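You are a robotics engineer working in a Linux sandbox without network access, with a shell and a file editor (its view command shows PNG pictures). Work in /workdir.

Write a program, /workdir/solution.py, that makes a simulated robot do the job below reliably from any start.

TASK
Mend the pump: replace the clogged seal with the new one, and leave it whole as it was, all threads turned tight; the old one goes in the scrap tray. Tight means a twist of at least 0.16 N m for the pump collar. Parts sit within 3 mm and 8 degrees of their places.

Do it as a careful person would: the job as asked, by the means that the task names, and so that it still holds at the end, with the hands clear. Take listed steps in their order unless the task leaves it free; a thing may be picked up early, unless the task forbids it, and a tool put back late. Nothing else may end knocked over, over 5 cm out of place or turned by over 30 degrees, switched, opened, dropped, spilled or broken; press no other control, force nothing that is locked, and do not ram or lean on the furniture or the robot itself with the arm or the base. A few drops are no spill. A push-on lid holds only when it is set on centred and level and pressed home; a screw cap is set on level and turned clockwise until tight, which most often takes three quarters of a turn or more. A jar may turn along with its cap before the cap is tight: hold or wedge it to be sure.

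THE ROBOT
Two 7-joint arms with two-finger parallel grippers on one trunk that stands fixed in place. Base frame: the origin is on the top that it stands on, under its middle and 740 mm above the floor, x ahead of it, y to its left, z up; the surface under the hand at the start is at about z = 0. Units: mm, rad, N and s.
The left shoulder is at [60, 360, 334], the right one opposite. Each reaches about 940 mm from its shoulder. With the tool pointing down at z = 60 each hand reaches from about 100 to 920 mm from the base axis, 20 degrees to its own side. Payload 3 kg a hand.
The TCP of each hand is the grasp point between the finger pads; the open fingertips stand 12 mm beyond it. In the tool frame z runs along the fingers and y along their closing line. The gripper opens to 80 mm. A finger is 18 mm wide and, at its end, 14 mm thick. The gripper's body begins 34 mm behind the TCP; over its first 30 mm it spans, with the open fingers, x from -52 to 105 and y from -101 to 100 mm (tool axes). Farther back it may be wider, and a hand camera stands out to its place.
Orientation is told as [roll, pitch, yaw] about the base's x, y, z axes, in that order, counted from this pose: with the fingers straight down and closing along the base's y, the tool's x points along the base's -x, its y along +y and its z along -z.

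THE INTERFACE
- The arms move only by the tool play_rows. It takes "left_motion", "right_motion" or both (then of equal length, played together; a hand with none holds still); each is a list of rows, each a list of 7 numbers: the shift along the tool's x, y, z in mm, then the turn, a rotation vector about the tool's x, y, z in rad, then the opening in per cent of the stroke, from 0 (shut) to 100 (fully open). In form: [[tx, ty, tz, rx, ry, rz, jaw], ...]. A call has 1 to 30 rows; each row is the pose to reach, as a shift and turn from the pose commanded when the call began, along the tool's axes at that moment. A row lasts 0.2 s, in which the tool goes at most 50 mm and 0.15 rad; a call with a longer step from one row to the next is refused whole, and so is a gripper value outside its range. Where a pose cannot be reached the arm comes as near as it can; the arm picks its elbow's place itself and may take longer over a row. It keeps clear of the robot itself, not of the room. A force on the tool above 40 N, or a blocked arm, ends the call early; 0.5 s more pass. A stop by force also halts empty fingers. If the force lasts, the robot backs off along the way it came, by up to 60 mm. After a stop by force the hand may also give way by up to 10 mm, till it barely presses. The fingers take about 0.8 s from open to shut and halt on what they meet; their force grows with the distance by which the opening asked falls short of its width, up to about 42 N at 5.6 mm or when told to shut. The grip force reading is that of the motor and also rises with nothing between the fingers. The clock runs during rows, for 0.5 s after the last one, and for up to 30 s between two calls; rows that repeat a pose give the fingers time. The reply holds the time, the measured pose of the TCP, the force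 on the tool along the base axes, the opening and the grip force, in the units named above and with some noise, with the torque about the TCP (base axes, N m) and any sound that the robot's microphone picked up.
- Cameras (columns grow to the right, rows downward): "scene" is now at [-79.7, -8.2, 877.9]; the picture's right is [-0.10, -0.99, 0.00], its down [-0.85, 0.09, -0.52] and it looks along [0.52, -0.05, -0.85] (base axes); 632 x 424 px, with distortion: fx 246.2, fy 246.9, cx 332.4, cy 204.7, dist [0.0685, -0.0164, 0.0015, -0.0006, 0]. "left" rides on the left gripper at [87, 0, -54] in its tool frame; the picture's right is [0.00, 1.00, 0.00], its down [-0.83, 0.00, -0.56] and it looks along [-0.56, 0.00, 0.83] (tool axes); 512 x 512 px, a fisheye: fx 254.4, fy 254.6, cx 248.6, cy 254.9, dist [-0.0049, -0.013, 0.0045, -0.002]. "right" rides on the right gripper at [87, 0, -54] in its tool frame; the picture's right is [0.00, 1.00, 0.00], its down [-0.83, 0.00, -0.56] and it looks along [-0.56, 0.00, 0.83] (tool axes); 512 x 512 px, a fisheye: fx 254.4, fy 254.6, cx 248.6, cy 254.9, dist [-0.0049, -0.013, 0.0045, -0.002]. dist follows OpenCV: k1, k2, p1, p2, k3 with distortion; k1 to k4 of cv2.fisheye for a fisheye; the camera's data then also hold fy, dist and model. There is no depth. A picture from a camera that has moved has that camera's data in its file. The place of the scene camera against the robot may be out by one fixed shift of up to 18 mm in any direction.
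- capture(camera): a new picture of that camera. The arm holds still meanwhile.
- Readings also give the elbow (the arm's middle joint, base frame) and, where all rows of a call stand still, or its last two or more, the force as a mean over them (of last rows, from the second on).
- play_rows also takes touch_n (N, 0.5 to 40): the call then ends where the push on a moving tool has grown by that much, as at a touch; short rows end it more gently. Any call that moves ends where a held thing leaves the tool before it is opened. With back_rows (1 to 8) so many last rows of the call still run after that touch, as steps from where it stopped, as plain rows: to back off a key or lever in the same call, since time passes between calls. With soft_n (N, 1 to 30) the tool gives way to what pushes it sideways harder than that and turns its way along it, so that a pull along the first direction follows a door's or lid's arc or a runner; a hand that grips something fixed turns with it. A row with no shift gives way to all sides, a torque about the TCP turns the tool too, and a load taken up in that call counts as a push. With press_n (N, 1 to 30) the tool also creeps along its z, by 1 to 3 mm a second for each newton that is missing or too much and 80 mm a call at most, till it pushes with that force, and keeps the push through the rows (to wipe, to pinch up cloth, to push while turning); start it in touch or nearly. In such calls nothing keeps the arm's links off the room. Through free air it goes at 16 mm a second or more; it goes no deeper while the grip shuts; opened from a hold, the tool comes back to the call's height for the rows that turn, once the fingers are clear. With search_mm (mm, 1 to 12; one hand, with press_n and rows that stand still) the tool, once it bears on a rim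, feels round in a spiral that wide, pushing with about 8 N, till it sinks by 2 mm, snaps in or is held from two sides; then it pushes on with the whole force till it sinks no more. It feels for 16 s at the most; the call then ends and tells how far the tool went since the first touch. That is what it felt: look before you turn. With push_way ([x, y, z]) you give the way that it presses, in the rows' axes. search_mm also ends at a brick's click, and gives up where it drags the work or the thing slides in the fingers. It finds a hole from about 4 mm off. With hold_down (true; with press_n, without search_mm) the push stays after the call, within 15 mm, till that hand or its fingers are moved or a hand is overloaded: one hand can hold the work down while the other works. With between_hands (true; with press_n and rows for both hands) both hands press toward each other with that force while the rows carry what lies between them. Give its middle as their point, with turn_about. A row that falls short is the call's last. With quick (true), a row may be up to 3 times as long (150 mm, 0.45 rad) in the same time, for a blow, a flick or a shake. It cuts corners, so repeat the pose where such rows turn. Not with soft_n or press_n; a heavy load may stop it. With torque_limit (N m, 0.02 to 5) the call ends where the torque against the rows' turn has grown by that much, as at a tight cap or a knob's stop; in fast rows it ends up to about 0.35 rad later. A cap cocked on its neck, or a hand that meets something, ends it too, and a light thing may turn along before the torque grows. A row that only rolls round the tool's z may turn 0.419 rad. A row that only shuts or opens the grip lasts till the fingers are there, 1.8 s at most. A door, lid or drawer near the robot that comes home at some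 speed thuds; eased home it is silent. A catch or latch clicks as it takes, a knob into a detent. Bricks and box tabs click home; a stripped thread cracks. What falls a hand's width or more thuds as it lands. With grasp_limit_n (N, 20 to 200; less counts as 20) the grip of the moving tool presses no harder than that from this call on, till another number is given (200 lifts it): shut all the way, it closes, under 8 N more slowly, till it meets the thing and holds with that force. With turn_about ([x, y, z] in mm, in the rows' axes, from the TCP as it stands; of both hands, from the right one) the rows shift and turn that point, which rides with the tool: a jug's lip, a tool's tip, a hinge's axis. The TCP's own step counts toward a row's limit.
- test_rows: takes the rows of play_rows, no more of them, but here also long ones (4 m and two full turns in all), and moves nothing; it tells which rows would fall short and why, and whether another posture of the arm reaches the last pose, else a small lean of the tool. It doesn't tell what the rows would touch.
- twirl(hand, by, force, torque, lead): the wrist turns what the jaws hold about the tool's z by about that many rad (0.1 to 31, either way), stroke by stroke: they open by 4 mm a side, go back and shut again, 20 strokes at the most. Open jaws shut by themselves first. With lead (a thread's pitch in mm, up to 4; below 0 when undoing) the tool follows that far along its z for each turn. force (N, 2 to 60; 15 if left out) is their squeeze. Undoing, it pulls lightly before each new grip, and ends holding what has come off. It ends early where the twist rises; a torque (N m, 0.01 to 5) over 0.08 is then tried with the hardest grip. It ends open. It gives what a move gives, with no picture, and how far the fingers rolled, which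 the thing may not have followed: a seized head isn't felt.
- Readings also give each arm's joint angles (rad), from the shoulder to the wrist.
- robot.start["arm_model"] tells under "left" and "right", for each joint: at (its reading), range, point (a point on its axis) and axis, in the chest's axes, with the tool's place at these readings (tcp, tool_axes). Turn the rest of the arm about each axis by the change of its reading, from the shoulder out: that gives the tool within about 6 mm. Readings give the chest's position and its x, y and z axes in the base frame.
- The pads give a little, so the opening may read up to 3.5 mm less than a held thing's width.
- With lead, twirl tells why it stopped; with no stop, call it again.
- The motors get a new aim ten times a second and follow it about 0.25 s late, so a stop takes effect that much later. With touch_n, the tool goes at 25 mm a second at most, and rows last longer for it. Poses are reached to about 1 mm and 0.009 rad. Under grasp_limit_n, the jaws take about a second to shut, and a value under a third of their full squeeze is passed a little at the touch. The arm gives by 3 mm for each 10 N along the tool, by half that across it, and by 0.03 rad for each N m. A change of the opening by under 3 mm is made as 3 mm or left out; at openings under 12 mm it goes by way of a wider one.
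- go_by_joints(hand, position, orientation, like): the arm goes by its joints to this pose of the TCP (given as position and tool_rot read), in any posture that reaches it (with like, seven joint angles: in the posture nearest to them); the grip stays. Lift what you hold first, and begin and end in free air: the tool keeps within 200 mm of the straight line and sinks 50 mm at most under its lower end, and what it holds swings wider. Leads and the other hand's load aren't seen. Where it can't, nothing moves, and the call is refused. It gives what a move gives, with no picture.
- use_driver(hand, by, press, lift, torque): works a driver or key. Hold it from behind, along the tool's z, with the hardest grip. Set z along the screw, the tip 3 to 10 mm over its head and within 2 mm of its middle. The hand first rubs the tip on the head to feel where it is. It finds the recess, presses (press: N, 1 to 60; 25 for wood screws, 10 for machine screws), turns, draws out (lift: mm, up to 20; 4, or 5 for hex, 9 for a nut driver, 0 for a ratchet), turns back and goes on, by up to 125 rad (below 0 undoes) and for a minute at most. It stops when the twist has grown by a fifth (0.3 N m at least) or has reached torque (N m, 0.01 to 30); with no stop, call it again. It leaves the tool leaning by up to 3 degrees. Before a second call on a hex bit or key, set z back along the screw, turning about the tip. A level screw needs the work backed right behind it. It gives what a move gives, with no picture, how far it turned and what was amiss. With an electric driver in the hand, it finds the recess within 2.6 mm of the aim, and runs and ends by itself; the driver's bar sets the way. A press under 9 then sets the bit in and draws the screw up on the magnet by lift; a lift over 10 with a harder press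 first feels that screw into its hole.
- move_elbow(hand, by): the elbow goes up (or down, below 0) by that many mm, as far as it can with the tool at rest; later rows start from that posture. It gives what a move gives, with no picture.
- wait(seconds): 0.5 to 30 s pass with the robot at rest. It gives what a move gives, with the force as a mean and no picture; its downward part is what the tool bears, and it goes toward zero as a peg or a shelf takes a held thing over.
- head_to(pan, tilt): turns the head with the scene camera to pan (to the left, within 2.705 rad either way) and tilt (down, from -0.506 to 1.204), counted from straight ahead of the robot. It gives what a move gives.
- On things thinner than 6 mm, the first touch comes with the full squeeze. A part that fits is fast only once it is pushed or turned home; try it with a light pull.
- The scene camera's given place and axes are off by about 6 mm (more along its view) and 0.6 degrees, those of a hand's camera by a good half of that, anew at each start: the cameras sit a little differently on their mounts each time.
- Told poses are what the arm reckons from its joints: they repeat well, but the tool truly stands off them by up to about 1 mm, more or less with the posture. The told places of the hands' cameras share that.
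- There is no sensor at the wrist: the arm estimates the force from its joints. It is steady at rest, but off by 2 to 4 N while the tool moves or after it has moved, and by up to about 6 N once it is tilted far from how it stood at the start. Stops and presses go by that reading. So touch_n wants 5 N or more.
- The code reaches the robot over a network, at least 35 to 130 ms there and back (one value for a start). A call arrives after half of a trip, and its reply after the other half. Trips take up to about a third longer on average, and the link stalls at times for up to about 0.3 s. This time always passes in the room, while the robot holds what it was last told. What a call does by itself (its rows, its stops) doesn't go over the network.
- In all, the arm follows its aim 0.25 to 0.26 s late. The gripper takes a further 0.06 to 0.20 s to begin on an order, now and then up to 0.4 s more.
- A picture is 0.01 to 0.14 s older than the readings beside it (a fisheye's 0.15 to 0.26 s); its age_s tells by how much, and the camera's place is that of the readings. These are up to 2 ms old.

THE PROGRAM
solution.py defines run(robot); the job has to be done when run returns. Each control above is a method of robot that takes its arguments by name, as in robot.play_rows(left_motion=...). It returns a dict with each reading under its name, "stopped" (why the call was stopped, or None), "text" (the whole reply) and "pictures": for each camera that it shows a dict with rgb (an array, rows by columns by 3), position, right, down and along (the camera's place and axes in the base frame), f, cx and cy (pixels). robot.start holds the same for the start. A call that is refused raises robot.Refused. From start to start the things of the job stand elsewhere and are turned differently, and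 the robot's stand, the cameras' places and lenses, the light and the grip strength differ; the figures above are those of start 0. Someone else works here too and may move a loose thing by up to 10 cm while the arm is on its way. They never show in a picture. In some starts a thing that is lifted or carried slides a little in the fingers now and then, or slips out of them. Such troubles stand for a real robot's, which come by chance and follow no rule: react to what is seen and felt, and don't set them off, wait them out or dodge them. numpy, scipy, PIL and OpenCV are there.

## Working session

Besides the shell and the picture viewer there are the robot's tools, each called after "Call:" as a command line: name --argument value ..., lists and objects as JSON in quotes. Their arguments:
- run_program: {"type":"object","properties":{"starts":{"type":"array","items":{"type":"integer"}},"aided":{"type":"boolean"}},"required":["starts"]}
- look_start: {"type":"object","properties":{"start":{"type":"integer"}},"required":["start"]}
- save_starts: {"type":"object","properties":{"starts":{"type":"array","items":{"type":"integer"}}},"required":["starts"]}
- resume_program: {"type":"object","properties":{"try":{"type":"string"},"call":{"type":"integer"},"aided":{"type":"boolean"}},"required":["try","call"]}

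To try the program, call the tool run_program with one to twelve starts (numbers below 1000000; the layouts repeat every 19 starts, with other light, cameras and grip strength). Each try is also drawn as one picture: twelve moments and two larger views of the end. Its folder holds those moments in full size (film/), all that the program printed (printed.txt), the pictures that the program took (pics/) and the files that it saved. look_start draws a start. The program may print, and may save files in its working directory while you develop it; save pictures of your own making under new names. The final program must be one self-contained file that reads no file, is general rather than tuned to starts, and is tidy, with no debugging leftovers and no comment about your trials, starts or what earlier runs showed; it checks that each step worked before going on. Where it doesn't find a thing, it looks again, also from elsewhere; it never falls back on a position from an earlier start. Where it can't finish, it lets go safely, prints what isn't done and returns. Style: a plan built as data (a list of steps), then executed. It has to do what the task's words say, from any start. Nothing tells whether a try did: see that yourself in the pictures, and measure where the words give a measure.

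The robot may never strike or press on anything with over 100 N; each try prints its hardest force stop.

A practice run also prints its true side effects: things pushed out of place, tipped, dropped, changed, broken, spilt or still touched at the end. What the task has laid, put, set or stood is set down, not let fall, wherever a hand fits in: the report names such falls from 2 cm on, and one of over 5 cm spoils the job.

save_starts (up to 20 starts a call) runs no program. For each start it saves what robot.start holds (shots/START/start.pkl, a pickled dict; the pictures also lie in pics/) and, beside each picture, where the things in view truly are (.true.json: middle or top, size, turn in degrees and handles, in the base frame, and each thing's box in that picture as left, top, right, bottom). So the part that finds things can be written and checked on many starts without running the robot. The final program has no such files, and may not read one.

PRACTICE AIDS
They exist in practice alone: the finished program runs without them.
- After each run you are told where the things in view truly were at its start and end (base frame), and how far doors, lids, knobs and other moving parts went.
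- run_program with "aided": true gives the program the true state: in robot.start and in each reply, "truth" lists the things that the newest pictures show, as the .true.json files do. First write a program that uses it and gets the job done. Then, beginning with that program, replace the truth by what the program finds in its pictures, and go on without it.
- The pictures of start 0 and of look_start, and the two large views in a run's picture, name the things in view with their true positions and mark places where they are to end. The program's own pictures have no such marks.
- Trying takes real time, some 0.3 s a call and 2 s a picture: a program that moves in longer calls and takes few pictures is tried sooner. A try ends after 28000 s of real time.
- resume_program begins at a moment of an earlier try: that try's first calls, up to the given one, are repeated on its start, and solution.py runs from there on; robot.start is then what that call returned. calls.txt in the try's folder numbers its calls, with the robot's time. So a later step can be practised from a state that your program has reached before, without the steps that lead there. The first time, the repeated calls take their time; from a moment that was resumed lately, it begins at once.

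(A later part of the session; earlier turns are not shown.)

```bash
cd /workdir; cat mk.sh; wc -l src/*; cat src/a_head.py src/b_arm.py src/c_room.py
```

```text
#!/bin/bash
cd /workdir; cat src/a_head.py src/b_arm.py src/c_room.py src/d_plan.py src/e_body.py "$@" src/g_job.py > solution.py; python3 -m py_compile solution.py && wc -l solution.py
   80 src/a_head.py
  132 src/b_arm.py
  108 src/c_room.py
  332 src/d_plan.py
  119 src/e_body.py
  273 src/f1_view.py
   78 src/f_aided.py
  355 src/g_job.py
 1477 total
"""Mend the pump: take it apart, scrap the clogged seal, fit the new one and rebuild it.

Lengths are in mm, angles in rad and forces in N; places are in the robot's base frame.
"""
import itertools
import math
from dataclasses import dataclass, field, replace
from functools import cached_property

import cv2
import numpy as np
from scipy.spatial.transform import Rotation

HANDS = ("left", "right")
UP = np.array([0.0, 0.0, 1.0])
DEG = math.pi / 180


class Trouble(Exception):
    """A step did not work; the text says how."""


# ------------------------------------------------------------------ geometry

def unit(v):
    v = np.asarray(v, float)
    return v / np.linalg.norm(v, axis=-1, keepdims=True)


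def wrap(angle):
    return (angle + math.pi) % math.tau - math.pi


def turned(vector):
    return Rotation.from_rotvec(vector).as_matrix()


def about_z(angle):
    return turned(np.multiply.outer(angle, UP))


def facing(yaw, pitch=0.0, roll=0.0):
    """Tool axes with the camera toward yaw; pitch lowers the camera, roll slants the closing line."""
    angles = np.stack(np.broadcast_arrays(pitch, roll, yaw), -1)
    return Rotation.from_euler("yxz", angles).as_matrix() * [1, -1, -1]


def combinations(*values):
    return np.array(list(itertools.product(*values)), float).T


def box_distance(points, middle, half, yaw=0.0, rounding=0.0):
    out = np.abs((points - middle) @ about_z(yaw)) - half + rounding
    return np.linalg.norm(np.maximum(out, 0), axis=-1) + np.minimum(out.max(-1), 0) - rounding


def rod_distance(points, start, end, radius):
    way = np.subtract(end, start)
    share = np.clip((points - start) @ way / (way @ way), 0, 1)
    return np.linalg.norm(points - start - share[..., None] * way, axis=-1) - radius


def column_distance(points, place, radius, top):
    side = np.hypot(points[..., 0] - place[0], points[..., 1] - place[1]) - radius
    above = points[..., 2] - top
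    return np.hypot(np.maximum(side, 0), np.maximum(above, 0)) + np.minimum(np.maximum(side, above), 0)


def gaps(balls, others):
    """Least gap between each set of balls (x, y, z, radius) and each of the other sets."""
    flat = others.reshape(-1, 4).astype(np.float32)
    least = []
    for chunk in np.array_split(balls.astype(np.float32), 1 + len(balls) * len(others) // 400):
        own = chunk.reshape(-1, 4)
        square = (own[:, :3] ** 2).sum(1)[:, None] + (flat[:, :3] ** 2).sum(1) - 2 * own[:, :3] @ flat[:, :3].T
        gap = np.sqrt(np.maximum(square, 0)) - own[:, 3:] - flat[:, 3]
        least.append(gap.reshape(len(chunk), balls.shape[1], len(others), others.shape[1]).min((1, 3)))
    return np.concatenate(least)


# ------------------------------------------------------------------ the arms

GRIPPER = np.array(
    [(x, y, z, 20) for x in (-11, 11) for y in np.linspace(-83, 83, 7) for z in (-53, -86)]
    + [(-37, y, z, 16) for y in (-6, 6) for z in (-57, -70)]
    + [(48, 0, -76, 12), (68, 0, -72, 13), (88, 0, -62, 20), (97, 0, -67, 20)]
    + [(0, y, -137, 33) for y in (-62, 62)], float)
FINGER = np.array([(0, 7, 3, 9), (0, 11, -10, 11), (0, 16, -24, 12)], float)
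JOINT_SPARE = np.array([0.15, 0.15, 0.15, 0.07, 0.15, 0.12, 0.15])


def gripper_balls(opening):
    """The gripper as balls in the tool's axes; the fingers come last."""
    finger = FINGER + [0, opening / 2, 0, 0]
    return np.vstack([GRIPPER, finger, finger * [1, -1, 1, 1]])


def posed(balls, position, axes):
    """Balls given in the tool's axes, for each of the tool's poses."""
    middles = balls[:, :3] @ axes.swapaxes(-1, -2) + position[:, None]
    return np.concatenate([middles, np.broadcast_to(balls[:, 3:], middles.shape[:2] + (1,))], -1)


class Arm:
    """Kinematics and outline of one arm; the methods take a batch of postures."""

    def __init__(self, model, chest):
        self.at, self.range = np.array(model["at"]), np.array(model["range"])
        self.point, self.axis = np.array(model["point"]) + chest, unit(model["axis"])
        self.tcp = np.array(model["tcp"]) + chest
        self.axes = Rotation.from_matrix(np.array(model["tool_axes"]).T).as_matrix()
        self.crosses = [np.cross(np.eye(3), axis) for axis in self.axis]
        self.shoulder, upper, elbow, wrist = self.point[1:5]
        self.side = np.sign(self.shoulder[1])
        upper = unit(upper - self.shoulder)
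        fore = self.axis[4] * np.sign(self.axis[4] @ (wrist - elbow))
        inward, tool = -self.side * self.axis[5], self.axes[:, 2]
        rods = [
            (1, self.shoulder, -230 * UP, -60 * UP, 62, 4),
            (2, self.shoulder, -72 * self.axis[1], 72 * self.axis[1], 60, 3),
            (2, self.shoulder, 70 * upper, 230 * upper, 60, 4),
            (3, elbow, -62 * self.axis[3], 62 * self.axis[3], 58, 3),
            (4, wrist, -330 * fore, -210 * fore, 58, 3),
            (5, wrist, 55 * inward - 170 * fore, 75 * inward - 110 * fore, 36, 2),
            (5, wrist, 85 * inward - 60 * fore, 85 * inward, 42, 2),
            (6, wrist, 45 * inward, 0 * inward, 52, 2),
            (6, self.tcp, -259 * tool, -259 * tool, 42, 1),
            (6, self.tcp, -217 * tool, -140 * tool, 48, 3)]
        self.link = np.array([rod[0] for rod in rods for _ in range(rod[-1])])
        self.middle = np.vstack([at + np.linspace(a, b, n) for _, at, a, b, _, n in rods])
        self.radius = np.array([radius for *_, radius, n in rods for _ in range(n)], float)

    def frames(self, q):
        axes, origins = np.empty((len(q), 8, 3, 3)), np.zeros((len(q), 8, 3))
        axes[:, 0] = np.eye(3)
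        for i, cross in enumerate(self.crosses):
            angle = (q[:, i] - self.at[i])[:, None, None]
            axes[:, i + 1] = axes[:, i] @ (np.eye(3) + np.sin(angle) * cross + (1 - np.cos(angle)) * (cross @ cross))
            origins[:, i + 1] = origins[:, i] + (axes[:, i] - axes[:, i + 1]) @ self.point[i]
        return axes, origins

    def tool(self, q):
        axes, origins = self.frames(q)
        return axes[:, 7] @ self.tcp + origins[:, 7], axes[:, 7] @ self.axes

    def balls(self, q, hand):
        """The outline of the arm, followed by the given balls that ride on its tool."""
        axes, origins = self.frames(q)
        middles = np.einsum("nkij,kj->nki", axes[:, self.link], self.middle) + origins[:, self.link]
        arm = np.concatenate([middles, np.broadcast_to(self.radius[:, None], middles.shape[:2] + (1,))], -1)
        return np.concatenate([arm, posed(hand, axes[:, 7] @ self.tcp + origins[:, 7], axes[:, 7] @ self.axes)], 1)

    def spare(self, q):
        """How far the joints stay from the limits that are kept to."""
        return (np.minimum(q - self.range[:, 0], self.range[:, 1] - q) - JOINT_SPARE).min(-1)

    def solve(self, position, axes, q, rounds=8, keep=None):
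        """Move the postures q to the poses by the least joint motion; tell which got there.

        With keep, the joints stay that much inside the limits that are kept to.
        """
        q, error = np.array(q, float), np.full(len(q), np.inf)
        position, axes = np.broadcast_to(position, (len(q), 3)), np.broadcast_to(axes, (len(q), 3, 3))
        inside = JOINT_SPARE + (-np.inf if keep is None else keep)
        low, high = self.range[:, 0] + inside, self.range[:, 1] - inside
        busy = np.arange(len(q))
        for _ in range(rounds):
            links, origins = self.frames(q[busy])
            tcp = links[:, 7] @ self.tcp + origins[:, 7]
            twist = Rotation.from_matrix(axes[busy] @ (links[:, 7] @ self.axes).swapaxes(1, 2)).as_rotvec()
            miss = np.hstack([(position[busy] - tcp) / 300, twist])
            error[busy] = np.abs(miss).max(1)
            ways = np.einsum("nkij,kj->nki", links[:, :7], self.axis)
            points = np.einsum("nkij,kj->nki", links[:, :7], self.point) + origins[:, :7]
            jacobian = np.concatenate([np.cross(ways, tcp[:, None] - points) / 300, ways], 2)
            for _ in range(1 if keep is None else 2):
                square = jacobian.swapaxes(1, 2) @ jacobian + 3e-4 * np.eye(6)
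                step = (jacobian @ np.linalg.solve(square, miss[..., None]))[..., 0]
                jacobian[((q[busy] <= low) & (step < 0)) | ((q[busy] >= high) & (step > 0))] = 0
            step *= 0.45 / np.maximum(np.abs(step).max(1, keepdims=True), 0.45)
            q[busy] = np.clip(q[busy] + step, low, high)
            busy = busy[error[busy] > 1e-3]
            if not len(busy):
                break
        return q, error < 2e-3

    def postures(self, position, axes, random):
        """One posture for each pose, sought from a random elbow and wrist."""
        n = len(axes)
        wrist = position - 207 * axes[:, :, 2] - self.shoulder
        heading = -self.side * np.arctan2(wrist[:, 1], wrist[:, 0])
        swing = random.normal(0, 0.6, n)
        roll = np.where(random.random(n) < 0.6, random.normal(0, 0.6, n), random.uniform(-2.6, 2.6, n))
        q = np.column_stack([heading + swing, random.normal(0, 0.3, n), -swing, np.full(n, 2.6),
                             roll, 0.9 - 0.25 * np.abs(roll), np.zeros(n)])
        left = self.tool(q)[1].swapaxes(1, 2) @ axes
        spin = np.arctan2(left[:, 1, 0] - left[:, 0, 1], left[:, 0, 0] + left[:, 1, 1])
        centre = self.range[6].mean()
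        q[:, 6] = centre + wrap(spin * (self.axis[6] @ self.axes[:, 2]) - centre + random.normal(0, 0.3, n))
        return self.solve(position, axes, q, rounds=30, keep=0.06)

    def follow(self, q, shift, spin=0.0, steps=4):
        """The postures along a straight shift and a turn about the vertical, and where they are sound."""
        position, axes = self.tool(q)
        path, sound = [q], [np.ones(len(q), bool)]
        for share in np.linspace(0, 1, steps + 1)[1:]:
            q, there = self.solve(position + share * shift, about_z(share * spin) @ axes, q)
            sound.append(sound[-1] & there & (self.spare(q) > 0) & (np.abs(q - path[-1]).max(1) < 0.8))
            path.append(q)
        return np.stack(path, 1), np.stack(sound, 1)


# ------------------------------------------------------------------ the things

@dataclass(frozen=True)
class Part:
    """A round part of the pump; its heights count from its underside."""
    rings: tuple         # (radius, from, to) of each cylinder that it is made of, and of circles on its top
    grip: float          # height of the TCP in a grasp
    seat: float          # height of its underside over the table when it is in the pump
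    squeeze: float
    spout: float = 0.0   # how far a spout stands out from the axis

    @property
    def radius(self):
        return max(ring[0] for ring in self.rings)

    @property
    def height(self):
        return self.rings[-1][2]

    @property
    def opening(self):
        return 2 * self.radius + 16


SEAL = Part(((8.5, 0, 6), (13, 6, 16), (5.3, 16, 16)), grip=20.0, seat=101, squeeze=20)
PARTS = {
    "head": Part(((14.2, 0, 16), (17.2, 16, 19.5), (15.4, 22, 22)), grip=18.5, seat=143, squeeze=200, spout=52),
    "spring": Part(((9, 0, 22),), grip=16.0, seat=120, squeeze=20),
    "collar": Part(((22, 0, 40), (5.5, 40, 40)), grip=41.0, seat=80, squeeze=200),
    "old seal": SEAL,
    "new seal": SEAL,
}
BARREL = ((17.5, 92.5, 92.5), (12, 92.5, 107), (5, 100, 143), (2.8, 152, 152))    # flange, tube, plunger and its tip
JUG_HALF = np.array([55, 55, 36.0])
TRAY_HALF, TRAY_FLOOR = np.array([55, 45, 12.5]), 4.0
LEAFLET_WIDTH, LEAFLET_DEPTH, LEAFLET_HEIGHT, LEAFLET_LEAN = 420.0, 193.0, 265.0, 30 * DEG
PLUNGER_TOP, PLUNGER_PLAY = 152.0, 28.0
CLEAR = PLUNGER_TOP + 22  # from this height on, fingers and parts may travel over the pump
PANEL_BEHIND = 450.0     # the bench's back panel stands this far beyond the jug, which is bolted down
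THREAD_PITCH, THREAD_LENGTH = 3.0, 9.0


@dataclass
class Thing:
    place: np.ndarray    # the middle of its underside
    yaw: float = 0.0


@dataclass
class Room:
    """What stands where, and how much room that leaves."""
    things: dict = field(default_factory=dict)

    def without(self, name):
        return Room({key: thing for key, thing in self.things.items() if key != name})

    def distances(self, name, points):
        """Distance of the points from one thing, less the berth that it is given."""
        place, yaw = self.things[name].place, self.things[name].yaw
        if name == "jug":
            body = box_distance(points, place + JUG_HALF * UP, JUG_HALF, yaw, 10)
            frame = box_distance(points, place, (64, 64, 18), yaw)
            tabs = box_distance(points, place, (14, 84, 6), yaw)
            return np.min([body, frame, tabs, column_distance(points, place, 30, 78)], 0) - 4
        if name == "plunger":
            return np.minimum(column_distance(points, place, 22, 120), column_distance(points, place, 5, PLUNGER_TOP))
        if name == "tray":
            return box_distance(points, place + TRAY_HALF * UP, TRAY_HALF, yaw) - 6
        if name == "leaflet":
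            x, y, z = np.moveaxis((points - place) @ about_z(yaw), -1, 0)
            face = z * math.sin(LEAFLET_LEAN) - (x + LEAFLET_DEPTH / 2) * math.cos(LEAFLET_LEAN)
            out = np.stack([face, np.abs(y) - LEAFLET_WIDTH / 2, z - LEAFLET_HEIGHT, x - LEAFLET_DEPTH / 2], -1)
            out = np.concatenate([out[..., :1], np.linalg.norm(np.maximum(out[..., 1:], 0), axis=-1, keepdims=True)], -1)
            beyond = np.maximum(-LEAFLET_DEPTH / 2 - x, 0)
            return np.max([out[..., 0], np.hypot(out[..., 1], beyond)], 0) - 16
        if name == "panel":
            return place[0] - points[..., 0] - 15
        if name == "unseen":
            return points[..., 2] - place[2]
        part = PARTS[name]
        top = place + part.height * UP
        distance = column_distance(points, place, part.radius, top[2])
        if part.spout:
            tip = top + about_z(yaw) @ [part.spout - 5, 0, -5]
            distance = np.minimum(distance, rod_distance(points, top - 5 * UP, tip, 7))
        return distance - 4

    @staticmethod
    def robot_distance(points):
        """Distance from the camera post and the feet of the arms."""
        side = np.abs(points * [0, 1, 0]) + points * [1, 0, 1]
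        return np.min([box_distance(side, (0, 0, 92), (70, 28, 13)), box_distance(side, (0, 0, 40), (42, 37, 48)),
                       column_distance(side, (0, 0), 51, 40), rod_distance(side, (-8, 0, 100), (-160, 0, 820), 21),
                       rod_distance(side, (-160, 0, 850), (-110, 0, 860), 80),
                       box_distance(side, (20, 360, 0), (115, 95, 22), rounding=15),
                       column_distance(side, (60, 360), 96, 147),
                       box_distance(side, (20, 360, 0), (110, 78, 110), rounding=45)], 0) - 10

    def slack(self, balls, touch=(), loose=0):
        """Room to spare between each set of balls and each thing; the last `loose` balls may meet those in touch."""
        points, radii = balls[..., :3], balls[..., 3]
        spare = {name: self.distances(name, points) for name in self.things}
        spare.update(table=points[..., 2] - 2, robot=self.robot_distance(points))
        for name in set(touch) & set(spare):
            spare[name][:, balls.shape[1] - loose:] = np.inf
        return np.column_stack([(distance - radii).min(1) for distance in spare.values()])
```

```bash
cd /workdir; cat src/d_plan.py
```

```text
# ------------------------------------------------------------------ planning of poses and ways

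YAWS = np.arange(0, 360, 5) * DEG
SPOUT_YAWS = YAWS[np.abs(np.cos(YAWS)) > 0.75]    # those that keep the fingers off a spout at yaw 0
PITCHES = np.array([0, -15, 15, -30, -42, -51]) * DEG
REST = np.array([0.64, -0.87, -0.79, 2.43, -0.58, 1.43, 0.16])    # either arm, out of the way with its tool down
CEILING = 560.0          # the hands stay under this
HOVER = 45.0             # how far over a grasp or a set-down the hand stops to look
PUMP = ("plunger", "head", "spring", "collar", "old seal", "new seal")


@dataclass
class Station:
    """A pose for one hand, with the postures from there out into free air."""
    hand: str
    point: np.ndarray
    axes: np.ndarray
    path: np.ndarray
    cost: float
    sweep: float = 0.0   # how far the hand can turn anticlockwise there


@dataclass
class Hold:
    """A part in a hand: where its underside is and how it is turned, in the tool's axes."""
    name: str
    hand: str
    place: np.ndarray
    axes: np.ndarray

    def balls(self):
        part = PARTS[self.name]
        balls = [(0, 0, part.height / 2, math.hypot(part.radius, part.height / 2))]
        if part.spout:
            balls += [(part.spout - back, 0, part.grip, 9) for back in (20, 6)]
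        return posed(np.array(balls, float), self.place[None], self.axes[None])[0]


def other(hand):
    return HANDS[hand == "left"]


def motion(a, b):
    """The cost of going from one posture to another; rolling the forearm swings the hand about most."""
    change = a - b
    return np.abs(change) @ [1, 5, 1, 5, 10, 5, 1.5] + 3 * abs(change[0] + change[2])


class Planner:
    """Finds poses and ways that keep the arms off the things and off each other."""

    def __init__(self, start, room):
        self.room, self.random = room, np.random.default_rng(0)
        self.arms = {hand: Arm(start["arm_model"][hand], np.array(start["chest position"])) for hand in HANDS}
        self.refused = {hand: np.empty((0, 3, 3)) for hand in HANDS}

    def slack(self, hand, q, balls, touch=(), beside=REST):
        """Room to spare toward each thing in each posture, with the other arm at rest or in the posture beside."""
        arm = self.arms[hand]
        outline = arm.balls(q, balls)
        neighbour = self.arms[other(hand)].balls(beside[None], gripper_balls(50))
        column, moving = outline[:1, :4], outline[:, np.sum(arm.link <= 2):]
        wrist = outline[:, np.sum(arm.link <= 4):]
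        barrel = outline[:, 4:7]
        own = np.linalg.norm(wrist[:, :, None, :3] - barrel[:, None, :, :3], axis=-1) - wrist[:, :, None, 3] - barrel[:, None, :, 3]
        point, axes = arm.tool(q)
        shunned = np.abs(self.marks(hand, q)[:, None] - self.refused[hand]).max((2, 3)).min(1, initial=100)
        return np.column_stack([self.room.slack(moving, touch, len(balls) - len(GRIPPER)), gaps(outline, neighbour) - 12,
                                gaps(wrist, column) - 10, own.min((1, 2)) - 10, shunned - 25,
                                CEILING - point[:, 2], -100 * (axes[:, 2, 2] + 0.1)])

    def marks(self, hand, q):
        """Three points on the tool that tell its pose in each posture."""
        return posed(np.array([(0, 0, 0, 0), (0, 80, -60, 0), (80, 0, -60, 0)], float), *self.arms[hand].tool(q))[..., :3]

    def shun(self, hand, posture):
        """Keep away from a pose that the robot would not take."""
        self.refused[hand] = np.vstack([self.refused[hand], self.marks(hand, posture[None])])

    def stations(self, hand, points, axes, costs, balls, touch, ways_out, tries=400):
        """The sound ones among the poses, cheapest first.

        Each of ways_out is a rise and a retreat along the tool, made one after the other.
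        """
        arm, points = self.arms[hand], np.broadcast_to(points, (len(axes), 3))
        costs = np.broadcast_to(costs, len(axes))
        chosen = np.flatnonzero(self.room.slack(posed(balls, points, axes), touch, len(balls) - len(GRIPPER)).min(1) > 0)
        if not len(chosen):
            return []
        chosen = np.resize(self.random.permutation(chosen), tries)
        q, sound = arm.postures(points[chosen], axes[chosen], self.random)
        path = q[:, None]
        for rise, retreat in ways_out:
            chosen, path = chosen[sound], path[sound]
            if not len(chosen):
                return []
            more, sound = arm.follow(path[:, -1], rise * UP - retreat * axes[chosen, :, 2], steps=2)
            path, sound = np.concatenate([path, more[:, 1:]], 1), sound[:, -1]
        chosen, path = chosen[sound], path[sound]
        if not len(chosen):
            return []
        distinct = np.unique(np.column_stack([chosen, np.round(path[:, 0, :5] / 0.4)]), axis=0, return_index=True)[1]
        chosen, path = chosen[distinct], path[distinct]
        slack = self.slack(hand, path.reshape(-1, 7), balls, touch).reshape(len(path), -1).min(1)
        cost = costs[chosen] + np.maximum(15 - slack, 0) + self.strain(hand, path)
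        return [Station(hand, points[chosen[i]], axes[chosen[i]], path[i], cost[i]) for i in np.argsort(cost) if slack[i] > 0]

    def strain(self, hand, path):
        """The cost of postures near the joints' limits, with a low elbow or with a rolled forearm."""
        arm, q = self.arms[hand], path[:, 0]
        axes, origins = arm.frames(q)
        elbow = axes[:, 3] @ arm.point[3] + origins[:, 3]
        return (60 * np.maximum(0.12 - arm.spare(path).min(1), 0) + np.maximum(630 - elbow[:, 2], 0) / 15
                + np.maximum(-60 - elbow[:, 0], 0) / 8 + 2 * np.abs(q[:, 4]) + 1.5 * np.abs(q[:, 2]))

    def grasps(self, hand, name, pitch, roll=0.0):
        """Stations at which the hand can take an upright part."""
        part, thing = PARTS[name], self.room.things[name]
        yaws = SPOUT_YAWS if part.spout else YAWS
        point = thing.place + grip_height(part, pitch, roll) * UP
        touch = PUMP if thing.place[2] > 50 else (name, "table", "tray")[:2 + (thing.place[2] > 2)]
        rise = max(HOVER, CLEAR - thing.place[2]) if thing.place[2] > 50 else HOVER
        return self.stations(hand, point, facing(thing.yaw + yaws, pitch, roll), tilt_cost(pitch, roll),
                             gripper_balls(part.opening), touch, [(rise, 0)])

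    def set_down(self, hold, goal, posture, limit=np.inf):
        """The cheapest station for putting a held part at its goal that can be reached from the posture, or None."""
        name, part, jug = hold.name, PARTS[hold.name], self.room.things["jug"]
        places, touch, rise, costs = jug.place[None] + part.seat * UP, PUMP + ("jug",), CLEAR - part.seat, np.zeros(1)
        if goal == "tray":
            places, touch, rise = self.room.things["tray"].place[None] + TRAY_FLOOR * UP, ("tray", "table"), HOVER
        elif goal == "table":
            (places, costs), touch, rise = self.free_places(name), ("table",), HOVER
        yaws = [self.room.things["plunger"].yaw] if goal == "pump" and part.spout else YAWS[::1 + (goal == "table")]
        index, yaws = combinations(range(len(places)), yaws)
        index, axes = index.astype(int), about_z(yaws) @ hold.axes.T
        balls = np.vstack([gripper_balls(part.opening), hold.balls()])
        room, self.room = self.room, self.room.without(name)
        try:
            ends = self.stations(hold.hand, places[index] - axes @ hold.place, axes, costs[index], balls, touch,
                                 [(max(rise, HOVER), 0)], tries=int(np.clip(12 * len(index), 150, 900)))
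            ends = [replace(end, cost=end.cost + motion(end.path[-1], posture)) for end in ends]
            return self.reachable([end for end in ends if end.cost < limit], posture, balls)
        finally:
            self.room = room

    def reachable(self, stations, posture, balls, beside=REST, tries=3):
        """The cheapest of the stations to which there is a way from the posture, or None."""
        tried = []
        for station in sorted(stations, key=lambda station: station.cost):
            if len(tried) < tries and all(motion(station.path[-1], failed) > 8 for failed in tried):
                if self.route(station.hand, posture, station.path[-1], balls, beside):
                    return station
                tried.append(station.path[-1])
        return None

    def free_places(self, name):
        """Places on the table with room for a part, and what each costs."""
        part, jug = PARTS[name], self.room.things["jug"]
        x, y = combinations(np.arange(90, 460, 15), np.arange(-390, 391, 15))
        places = np.column_stack([x, y, np.zeros(len(x))])
        room = self.room.without(name)
        spare = np.min([room.distances(thing, places + 10 * UP) for thing in room.things]
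                       + [room.robot_distance(places + 10 * UP)], 0) - max(part.radius, part.spout - 15)
        costs = (np.linalg.norm(places - jug.place, axis=1) / 15 + np.maximum(60 - spare, 0) / 3
                 + np.maximum(110 - room.distances("leaflet", places), 0) / 15)
        best = [i for i in np.argsort(costs) if spare[i] > 28][:250]
        return places[best], costs[best]

    def transfer(self, name, goal, postures):
        """The best grasp from which a part can be brought to its goal, or None."""
        part, thing = PARTS[name], self.room.things[name]
        leans = [(pitch, 0.0) for pitch in PITCHES]
        if goal == "table":
            leans += [(pitch, roll * DEG) for roll in (10, -10, 16, -16) for pitch in PITCHES[:4]]
        best, least, empty = None, np.inf, gripper_balls(part.opening)
        for pitch, roll in leans[:1] if name == "collar" and goal == "pump" else leans:
            if least < tilt_cost(pitch, roll) + 20:
                continue
            for hand in HANDS:
                grasps = self.grasps(hand, name, pitch, roll)
                for grasp in grasps:
                    grasp.cost += 0.3 * motion(grasp.path[-1], postures[hand])
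                grasps.sort(key=lambda station: station.cost)
                for grasp in grasps[:4 if part.spout else 1]:
                    hold = Hold(name, hand, grasp.axes.T @ (thing.place - grasp.point), grasp.axes.T @ about_z(thing.yaw))
                    end = self.set_down(hold, goal, grasp.path[-1], least - grasp.cost)
                    if end and self.route(hand, postures[hand], grasp.path[-1], empty):
                        best, least = grasp, grasp.cost + end.cost
        return best

    def strokes(self, hand):
        """The station on the collar from which the hand can turn it farthest, or None."""
        arm, part = self.arms[hand], PARTS["collar"]
        point = self.room.things["jug"].place + (part.seat + part.grip) * UP
        balls, rise, step = gripper_balls(part.opening), CLEAR - part.seat, 0.25
        found = self.stations(hand, point, facing(YAWS), 0, balls, PUMP, [(rise, 0)], tries=250)
        if not found:
            return None
        sound = True
        for end in (0, -1):
            path, fine = arm.follow(np.array([station.path[end] for station in found]), np.zeros(3), 16 * step, 16)
            roomy = self.slack(hand, path.reshape(-1, 7), balls, PUMP).min(1).reshape(len(path), -1) > 0
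            sound = sound & fine & roomy & (arm.spare(path) > 0.03)
        sweeps = (np.cumprod(sound, 1).sum(1) - 1) * step
        best = np.argmin([station.cost + 60 / max(sweep, 0.01) for station, sweep in zip(found, sweeps)])
        return replace(found[best], sweep=sweeps[best], cost=found[best].cost + 60 / max(sweeps[best], 0.01))

    def pulls(self):
        """Two stations, or None: one hand pulls the head off while the other holds the jug down."""
        things, part = self.room.things, PARTS["head"]
        head, jug, pairs = things["head"], things["jug"], []
        x, y, yaw, pitch, roll = combinations(*[(-38, -19, 0, 19, 38)] * 2, YAWS[::4], np.array([-58, -45, -30, 30, 45]) * DEG,
                                              np.array([-45, -25, 0, 25, 45]) * DEG)
        press = facing(yaw, pitch, roll)
        tips = jug.place + np.column_stack([x, y, np.full(len(x), 83)]) @ about_z(jug.yaw).T - 3 * press[:, :, 2]
        lean = 15 * (1 + press[:, 2, 2])
        for hand in HANDS:
            yaws, pitches = combinations(SPOUT_YAWS, PITCHES)
            pullers = self.stations(hand, head.place + part.grip * UP, facing(head.yaw + yaws, pitches), tilt_cost(pitches, 0) / 2,
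                                    gripper_balls(part.opening), PUMP, [(PLUNGER_PLAY, 0), (30, 0)], tries=1500)
            things["head"] = Thing(head.place + PLUNGER_PLAY * UP, head.yaw)
            holders = self.stations(other(hand), tips, press, lean, gripper_balls(0), ("jug",), [(14, 0), (20, 40)], tries=4000)
            things["head"] = head
            if not pullers or not holders:
                continue
            pullers, holders = pullers[::1 + len(pullers) // 90], holders[::1 + len(holders) // 300]
            upper, lower = (np.array([station.path for station in stations]) for stations in (pullers, holders))
            gap = np.min([gaps(self.arms[hand].balls(upper[:, i], gripper_balls(opening)),
                               self.arms[other(hand)].balls(lower[:, k], gripper_balls(0)))
                          for i, k, opening in ((0, 4, part.opening), (4, 4, part.opening), (2, 0, 34), (2, 2, 34), (4, 0, 34))], 0)
            cost = np.add.outer([s.cost for s in pullers], [s.cost for s in holders]) + np.maximum(35 - gap, 0)
            pairs += [(cost[i, k], pullers[i], holders[k]) for i, k in np.argwhere(gap > 12)]
        tried = []
        for _, puller, holder in sorted(pairs, key=lambda pair: pair[0]):
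            if len(tried) < 8 and all(motion(holder.path[-1], failed) > 8 for failed in tried):
                if (self.route(holder.hand, REST, holder.path[-1], gripper_balls(0))
                        and self.route(puller.hand, REST, puller.path[-1], gripper_balls(part.opening), holder.path[-1])):
                    return puller, holder
                tried.append(holder.path[-1])
        return None

    def route(self, hand, start, goal, balls, beside=REST, effort=120):
        """Postures that lead from start to goal through free air, as low as may be; None if there are none."""
        arm = self.arms[hand]
        floor = np.minimum(self.slack(hand, np.array([start, goal]), balls, beside=beside).min(0), 12) - 1

        def advance(a, b):
            """How far each line from a posture of a to one of b is free, as a share of it."""
            steps, done = 1 + (np.abs(b - a).max(1) / 0.04).astype(int), np.zeros(len(a), int)
            busy = np.arange(len(a))
            while len(busy):
                ahead = max(60 // len(busy), 3)
                shares = np.minimum((done[busy, None] + np.arange(1, ahead + 1)) / steps[busy, None], 1)
                lines = a[busy, None] + shares[..., None] * (b - a)[busy, None]
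                free = (self.slack(hand, lines.reshape(-1, 7), balls, beside=beside) > floor).all(1).reshape(shares.shape)
                done[busy] += np.cumprod(free, 1).sum(1)
                busy = busy[free.all(1) & (done[busy] < steps[busy])]
            return np.minimum(done / steps, 1)

        def clear(a, b):
            return advance(a[None], b[None])[0] == 1

        def rise(q):
            path, sound = arm.follow(q[None], 320 * UP, steps=8)
            path = path[0, sound[0]]
            return path[:1 + np.cumprod(advance(path[:-1], path[1:]) == 1).sum()] if len(path) > 1 else path

        if clear(start, goal):
            return [goal]
        outs, ins = rise(start), rise(goal)
        for i, k in sorted(itertools.product(range(0, len(outs)), range(0, len(ins))), key=sum)[1:30]:
            if clear(outs[i], ins[k]):
                way = [*outs[:i + 1], *ins[k::-1]]
                break
        else:
            way = self.explore(arm, outs, ins, advance, effort)
        if way is None and effort and min(motion(start, REST), motion(goal, REST)) > 5:
            back = self.route(hand, start, REST, balls, beside)
            forth = back and self.route(hand, REST, goal, balls, beside)
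            way = forth and [start, *back, *forth]
        if way is None:
            return None
        short = [way.pop(0)]
        while way:
            reach = next(n for n in range(len(way) - 1, -1, -1) if n == 0 or clear(short[-1], way[n]))
            short.append(way[reach])
            way = way[reach + 1:]
        return short[1:]

    def explore(self, arm, outs, ins, advance, effort):
        """Grow a tree of free postures from each of two chains until they meet; return the way through."""
        trees = [[chain, np.arange(len(chain)) - 1] for chain in (outs, ins)]
        low = np.maximum(np.minimum(outs[0], ins[0]) - 0.9, arm.range[:, 0] + JOINT_SPARE)
        high = np.minimum(np.maximum(outs[0], ins[0]) + 0.9, arm.range[:, 1] - JOINT_SPARE)

        def grow(tree, aims, stride):
            nearest = np.linalg.norm(aims[:, None] - tree[0], axis=2).argmin(1)
            way = aims - tree[0][nearest]
            way *= stride / np.maximum(np.abs(way).max(1, keepdims=True), stride)
            share = advance(tree[0][nearest], tree[0][nearest] + way)
            fresh = tree[0][nearest] + share[:, None] * way
            tree[:] = np.vstack([tree[0], fresh]), np.r_[tree[1], nearest]
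            return fresh

        def branch(tree, index):
            return [] if index < 0 else branch(tree, tree[1][index]) + [tree[0][index]]

        for turn in range(effort):
            own, far = trees[turn % 2], trees[1 - turn % 2]
            seeds = own[0][self.random.integers(len(own[0]), size=12)]
            points, axes = arm.tool(seeds)
            nearby = arm.solve(points + self.random.normal(30 * UP, 50, (12, 3)), turned(self.random.normal(0, 0.3, (12, 3))) @ axes,
                               seeds + self.random.normal(0, 0.15, (12, 7)), rounds=4, keep=0)[0]
            fresh = grow(own, np.vstack([nearby, self.random.uniform(low, high, (12, 7))]), 0.7)
            met = np.flatnonzero(np.abs(grow(far, fresh, 1.5) - fresh).max(1) < 1e-6)
            if len(met):
                first, second = (branch(tree, len(tree[0]) - len(fresh) + met[0]) for tree in trees)
                return first + second[-2::-1]
        return None


def grip_height(part, pitch, roll):
    """Height of the TCP over a part's underside that keeps the leaning fingertips off the table."""
    tips = 12 * math.cos(pitch) * math.cos(roll) + 9 * abs(math.sin(pitch)) + (part.radius + 19) * abs(math.sin(roll))
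    return max(part.grip, tips + 1.5)


def tilt_cost(pitch, roll):
    return (0.6 * np.abs(pitch) + 5 * np.abs(roll)) / DEG
```

```bash
cd /workdir; cat src/e_body.py src/f_aided.py
```

```text
# ------------------------------------------------------------------ moving the robot

class Body:
    """Moves the arms and keeps the latest readings."""

    def __init__(self, robot, planner):
        self.robot, self.planner, self.now = robot, planner, dict(robot.start)
        self.opening = {hand: min(self.now[hand + "_gripper_width"], 80.0) for hand in HANDS}
        self.load = {hand: np.empty((0, 4)) for hand in HANDS}
        self.aim = {hand: self.pose(hand)[1] for hand in HANDS}
        self.heard = ""

    def call(self, control, **arguments):
        reply = getattr(self.robot, control)(**arguments)
        self.now.update(reply)
        self.heard += " ".join(line for line in reply["text"].splitlines() if line.startswith("heard"))
        return reply

    def pose(self, hand):
        axes = Rotation.from_euler("xyz", self.now[hand + "_tool_rot"]).as_matrix() * [-1, 1, -1]
        return np.array(self.now[hand + "_position"], float), axes

    def joints(self, hand):
        return np.array(self.now[hand + "_joint angles"], float)

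    def width(self, hand):
        return self.now[hand + "_gripper_width"]

    def lift_force(self, hand):
        return self.now[hand + "_wrist_force"][2]

    def play(self, hand, shifts, spins=0.0, **options):
        """Play rows of shifts (base axes) and turns about the vertical; tell whether they ran to their end."""
        axes = self.pose(hand)[1]
        if Rotation.from_matrix(axes.T @ self.aim[hand]).magnitude() < 0.02:
            axes = self.aim[hand]
        spins = np.broadcast_to(spins, len(shifts))
        rows = np.column_stack([np.array(shifts) @ axes, np.outer(spins, axes[2]), np.full(len(spins), self.opening[hand] / 0.8)])
        stopped = self.call("play_rows", **{hand + "_motion": rows.tolist()}, **options)["stopped"]
        self.aim[hand] = axes if stopped else about_z(spins[-1]) @ axes
        return not stopped

    def slide(self, hand, shift, pace=12.0, stay=0, **options):
        """Shift the hand by pace mm a row and hold it there for stay more rows."""
        rows = int(np.clip(math.ceil(np.linalg.norm(shift) / pace), 1, 30 - stay))
        return self.play(hand, np.outer(np.minimum(np.arange(1, rows + stay + 1) / rows, 1), shift), **options)

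    def jaws(self, hand, opening, **options):
        if opening != self.opening[hand] or options:
            self.opening[hand] = opening
            self.play(hand, [np.zeros(3)], **options)

    def lower(self, hand, height, overrun=0.0):
        """Go straight down to a height of the TCP, or by overrun below it; return the height at which it ends.

        A touch ends the move. One that comes early is tried again, as the force reading may mislead.
        """
        for _ in range(4):
            top = self.pose(hand)[0][2]
            brisk = np.arange(5, top - height - 5, 5)[:20]
            done = brisk[-1] if len(brisk) else 0
            drops = np.r_[brisk, np.linspace(done, top - height + overrun, 9)[1:]]
            free = self.play(hand, np.outer(-drops, UP), touch_n=7)
            reached = self.pose(hand)[0][2]
            if free or reached < height + 1.5 or reached > top - 1:
                break
        return reached

    def hop(self, hand, posture, pose=None, splits=2):
        """Go to a posture, if need be in shorter hops; tell whether the robot would do it."""
        point, axes = pose or (value[0] for value in self.planner.arms[hand].tool(posture[None]))
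        angles = Rotation.from_matrix(axes * [-1, 1, -1]).as_euler("xyz")
        try:
            stopped = self.call("go_by_joints", hand=hand, position=point.tolist(), orientation=angles.tolist(),
                                like=posture.tolist())["stopped"]
        except self.robot.Refused as e:
            print("   REFUSED", hand, splits, self.joints(hand).tolist(), posture.round(3).tolist(), self.pose(hand)[0], point.round(), e)
            if splits:
                return self.hop(hand, (self.joints(hand) + posture) / 2, None, splits - 1) and self.hop(hand, posture, pose, splits - 1)
            self.planner.shun(hand, posture)
            return False
        self.aim[hand] = axes
        if stopped:
            raise Trouble(f"the {hand} arm was stopped on its way: {stopped}")
        return True

    def travel(self, hand, posture, pose=None):
        """Take the hand through free air to a posture, and there to the exact pose if one is given."""
        arm = self.planner.arms[hand]
        balls = np.vstack([gripper_balls(max(self.width(hand), self.opening[hand])), self.load[hand]])
        for _ in range(3):
            start, hops = self.joints(hand), []
            route = self.planner.route(hand, start, posture, balls, self.joints(other(hand))) or []
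            for a, b in zip([start] + route, route):
                length = np.linalg.norm(np.diff(arm.tool(np.linspace(a, b, 9))[0], axis=0), axis=1).sum()
                count = 1 + int(max(np.abs((b - a) * [1, 1, 1, 1, 1, 1, 0.4]).max() / 0.8, length / 220))
                hops += list(np.linspace(a, b, count + 1)[1:])
            if hops and all(self.hop(hand, hop) for hop in hops[:-1]) and self.hop(hand, posture, pose):
                return
        raise Trouble(f"there is no free way for the {hand} arm")

    def approach(self, station, point=None, axes=None):
        """Go to the outer end of a station, or to a pose close to that."""
        arm = self.planner.arms[station.hand]
        low, high = arm.tool(station.path[[0, -1]])[0]
        point = station.point + high - low if point is None else point
        axes = station.axes if axes is None else axes
        self.travel(station.hand, arm.solve(point, axes, station.path[-1:])[0][0], (point, axes))

    def rest(self, hand):
        if np.abs(self.joints(hand) - REST).max() > 0.2:
            self.travel(hand, REST)

    def picture(self, camera, hand=None):
        """A picture that is taken once everything has come to rest."""
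        self.call("wait", seconds=0.5)
        return self.call("capture", camera=camera)["pictures"][camera]


NAMES={'head':'pump head','spring':'pump spring','collar':'pump collar','old seal':'clogged seal','new seal':'new seal'}
import json,builtins
def print(*a):
    with open('log.txt','a') as f: builtins.print(*a,file=f)
    s=' '.join(map(str,a))
    if s=='done' or 'MOVED' in s or (': ' in s and not s.startswith(' ')): builtins.print(s[:200])
class Eyes:
    def __init__(self, body, room):
        self.body,self.room=body,room; self.log=[]
        call=body.call
        def spy(control,**a):
            r=call(control,**a)
            for l in r['text'].split('\n'):
                if not l.startswith(('left_','right_','chest','head pan','time_s','left joints','right joints')) and 'as much as was asked' not in l and 'stops so far' not in l and control!='capture': print('   |',control,l[:200])
            if control=='go_by_joints':
                e=np.abs(body.joints(a['hand'])-a['like']).max()
                e=np.abs((body.joints(a['hand'])-a['like'])@np.array([[1,0,1,0,0,0,0],[0,1,0,0,0,0,0],[0,0,0,1,0,0,0],[0,0,0,0,1,0,0],[0,0,0,0,0,0,1]]).T).max()
                if e>0.15: print('   posture off by',e.round(2),body.joints(a['hand']),np.round(a['like'],2))
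            return r
        body.call=spy
    def shot(self,cam,what):
        self.body.picture(cam); T=self.body.now.get('truth') or []
        self.log.append(dict(cam=cam,what=what,truth=T,now={k:v for k,v in self.body.now.items() if k.startswith(('left_','right_','time'))}))
        json.dump(self.log,open('looks.json','w'))
        return {t['name']:dict(t,centre=t.get('centre') or t['top']) for t in T}
    def thing(self,name,t):
        p=np.array([*t['centre'][:2],t['foot_top_z'][0]]); yaw=(t['yaw']-90)*DEG
        if name=='head': p[:2]-=17.5*np.array([math.cos(yaw),math.sin(yaw)])
        if t['tilt']>3: print('   tilted',name,t)
        return Thing(p,yaw)
    def calibrate(self,hand): self.shot(hand,['fingers'])
    def overview(self):
        body=self.body
        self.shot('scene',['glance',{n:[*t.place,t.yaw] for n,t in self.room.things.items()}]); view=View(body.now['pictures']['scene'],self.scene_shift)
        for hand,arm in body.planner.arms.items():
            view.hide(arm.balls(body.joints(hand)[None],np.vstack([gripper_balls(body.width(hand)),body.load[hand]]))[0]+[0,0,0,10])
        return view
    def survey(self):
        self.body.call('head_to',pan=0.0,tilt=1.15); self.scene_shift=np.zeros(3)
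        view=self.overview(); found={n:spot(view,n) for n in PATTERNS}
        return {n:t for n,(t,s) in found.items()}
    def glance(self):
        view,moved,out=self.overview(),[],''
        for name in ('leaflet','tray','new seal'):
            thing=self.room.things.get(name)
            if thing is None or thing.place[2]>2: continue
            here=PATTERNS[name].scorer(view)(np.array([[*thing.place[:2],thing.yaw]]))[0]
            found,score=spot(view,name,thing.place); d=np.linalg.norm(found.place-thing.place)
            out+=' %s %.2f/%.2f/%.0f'%(name,here,score,d)
            if score>max(here+0.3,{'new seal':0.55,'tray':0.55,'leaflet':0.2}[name]) and d>10:
                self.room.things[name]=found; moved.append(name); print('   MOVED',name,thing,found)
        print('   glance t=%.0f'%self.body.now['time_s'],out)
        return moved
    def pump(self,hand,hold):
        T=self.T=self.shot(hand,['pump',hold and [hold.name,hold.place.tolist(),hold.axes.tolist()],[n for n,t in self.room.things.items() if t.place[2]>50]])
        t=T.get('pump barrel') or T.get('pump plunger') or T.get('green paint jug') or T.get('pump collar')
        return np.array([*t['centre'][:2],0.])
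    def part(self,hand,name):
        T=self.shot(hand,['part',name,self.room.things[name].place.tolist(),self.room.things[name].yaw])
        if NAMES[name] not in T: T=self.shot('scene',['lost',name])
        return self.thing(name,T[NAMES[name]])
    def tray(self,hand):
        T=self.shot(hand,['tray'])
        if 'scrap tray' not in T: T=self.shot('scene',['lost','tray'])
        t=T['scrap tray']; return Thing(np.array([*t['centre'][:2],0.]),t['yaw']*DEG)
    def held(self,hold):
        if NAMES[hold.name] not in self.T: print('   held not in truth'); return hold.place
        p,R=self.body.pose(hold.hand); new=R.T@(self.thing(hold.name,self.T[NAMES[hold.name]]).place-p)
        print('   in hand',hold.name,(new-hold.place).round(1))
        return new if np.abs(new-hold.place).max()>1.2 else hold.place
    def look_held(self,hold):
        self.T=self.shot(hold.hand,['held',hold.name,hold.place.tolist(),hold.axes.tolist()]); return self.held(hold)
    def debug(self):
        for c in ('left','right','scene'):
            T=self.shot(c,['debug'])
            for t in T.values():
                if 'tilt' in t and 'leaf' not in t['name']: print('   ',c,t['name'],t['centre'],t['yaw'],t['tilt'],t['foot_top_z'])
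```

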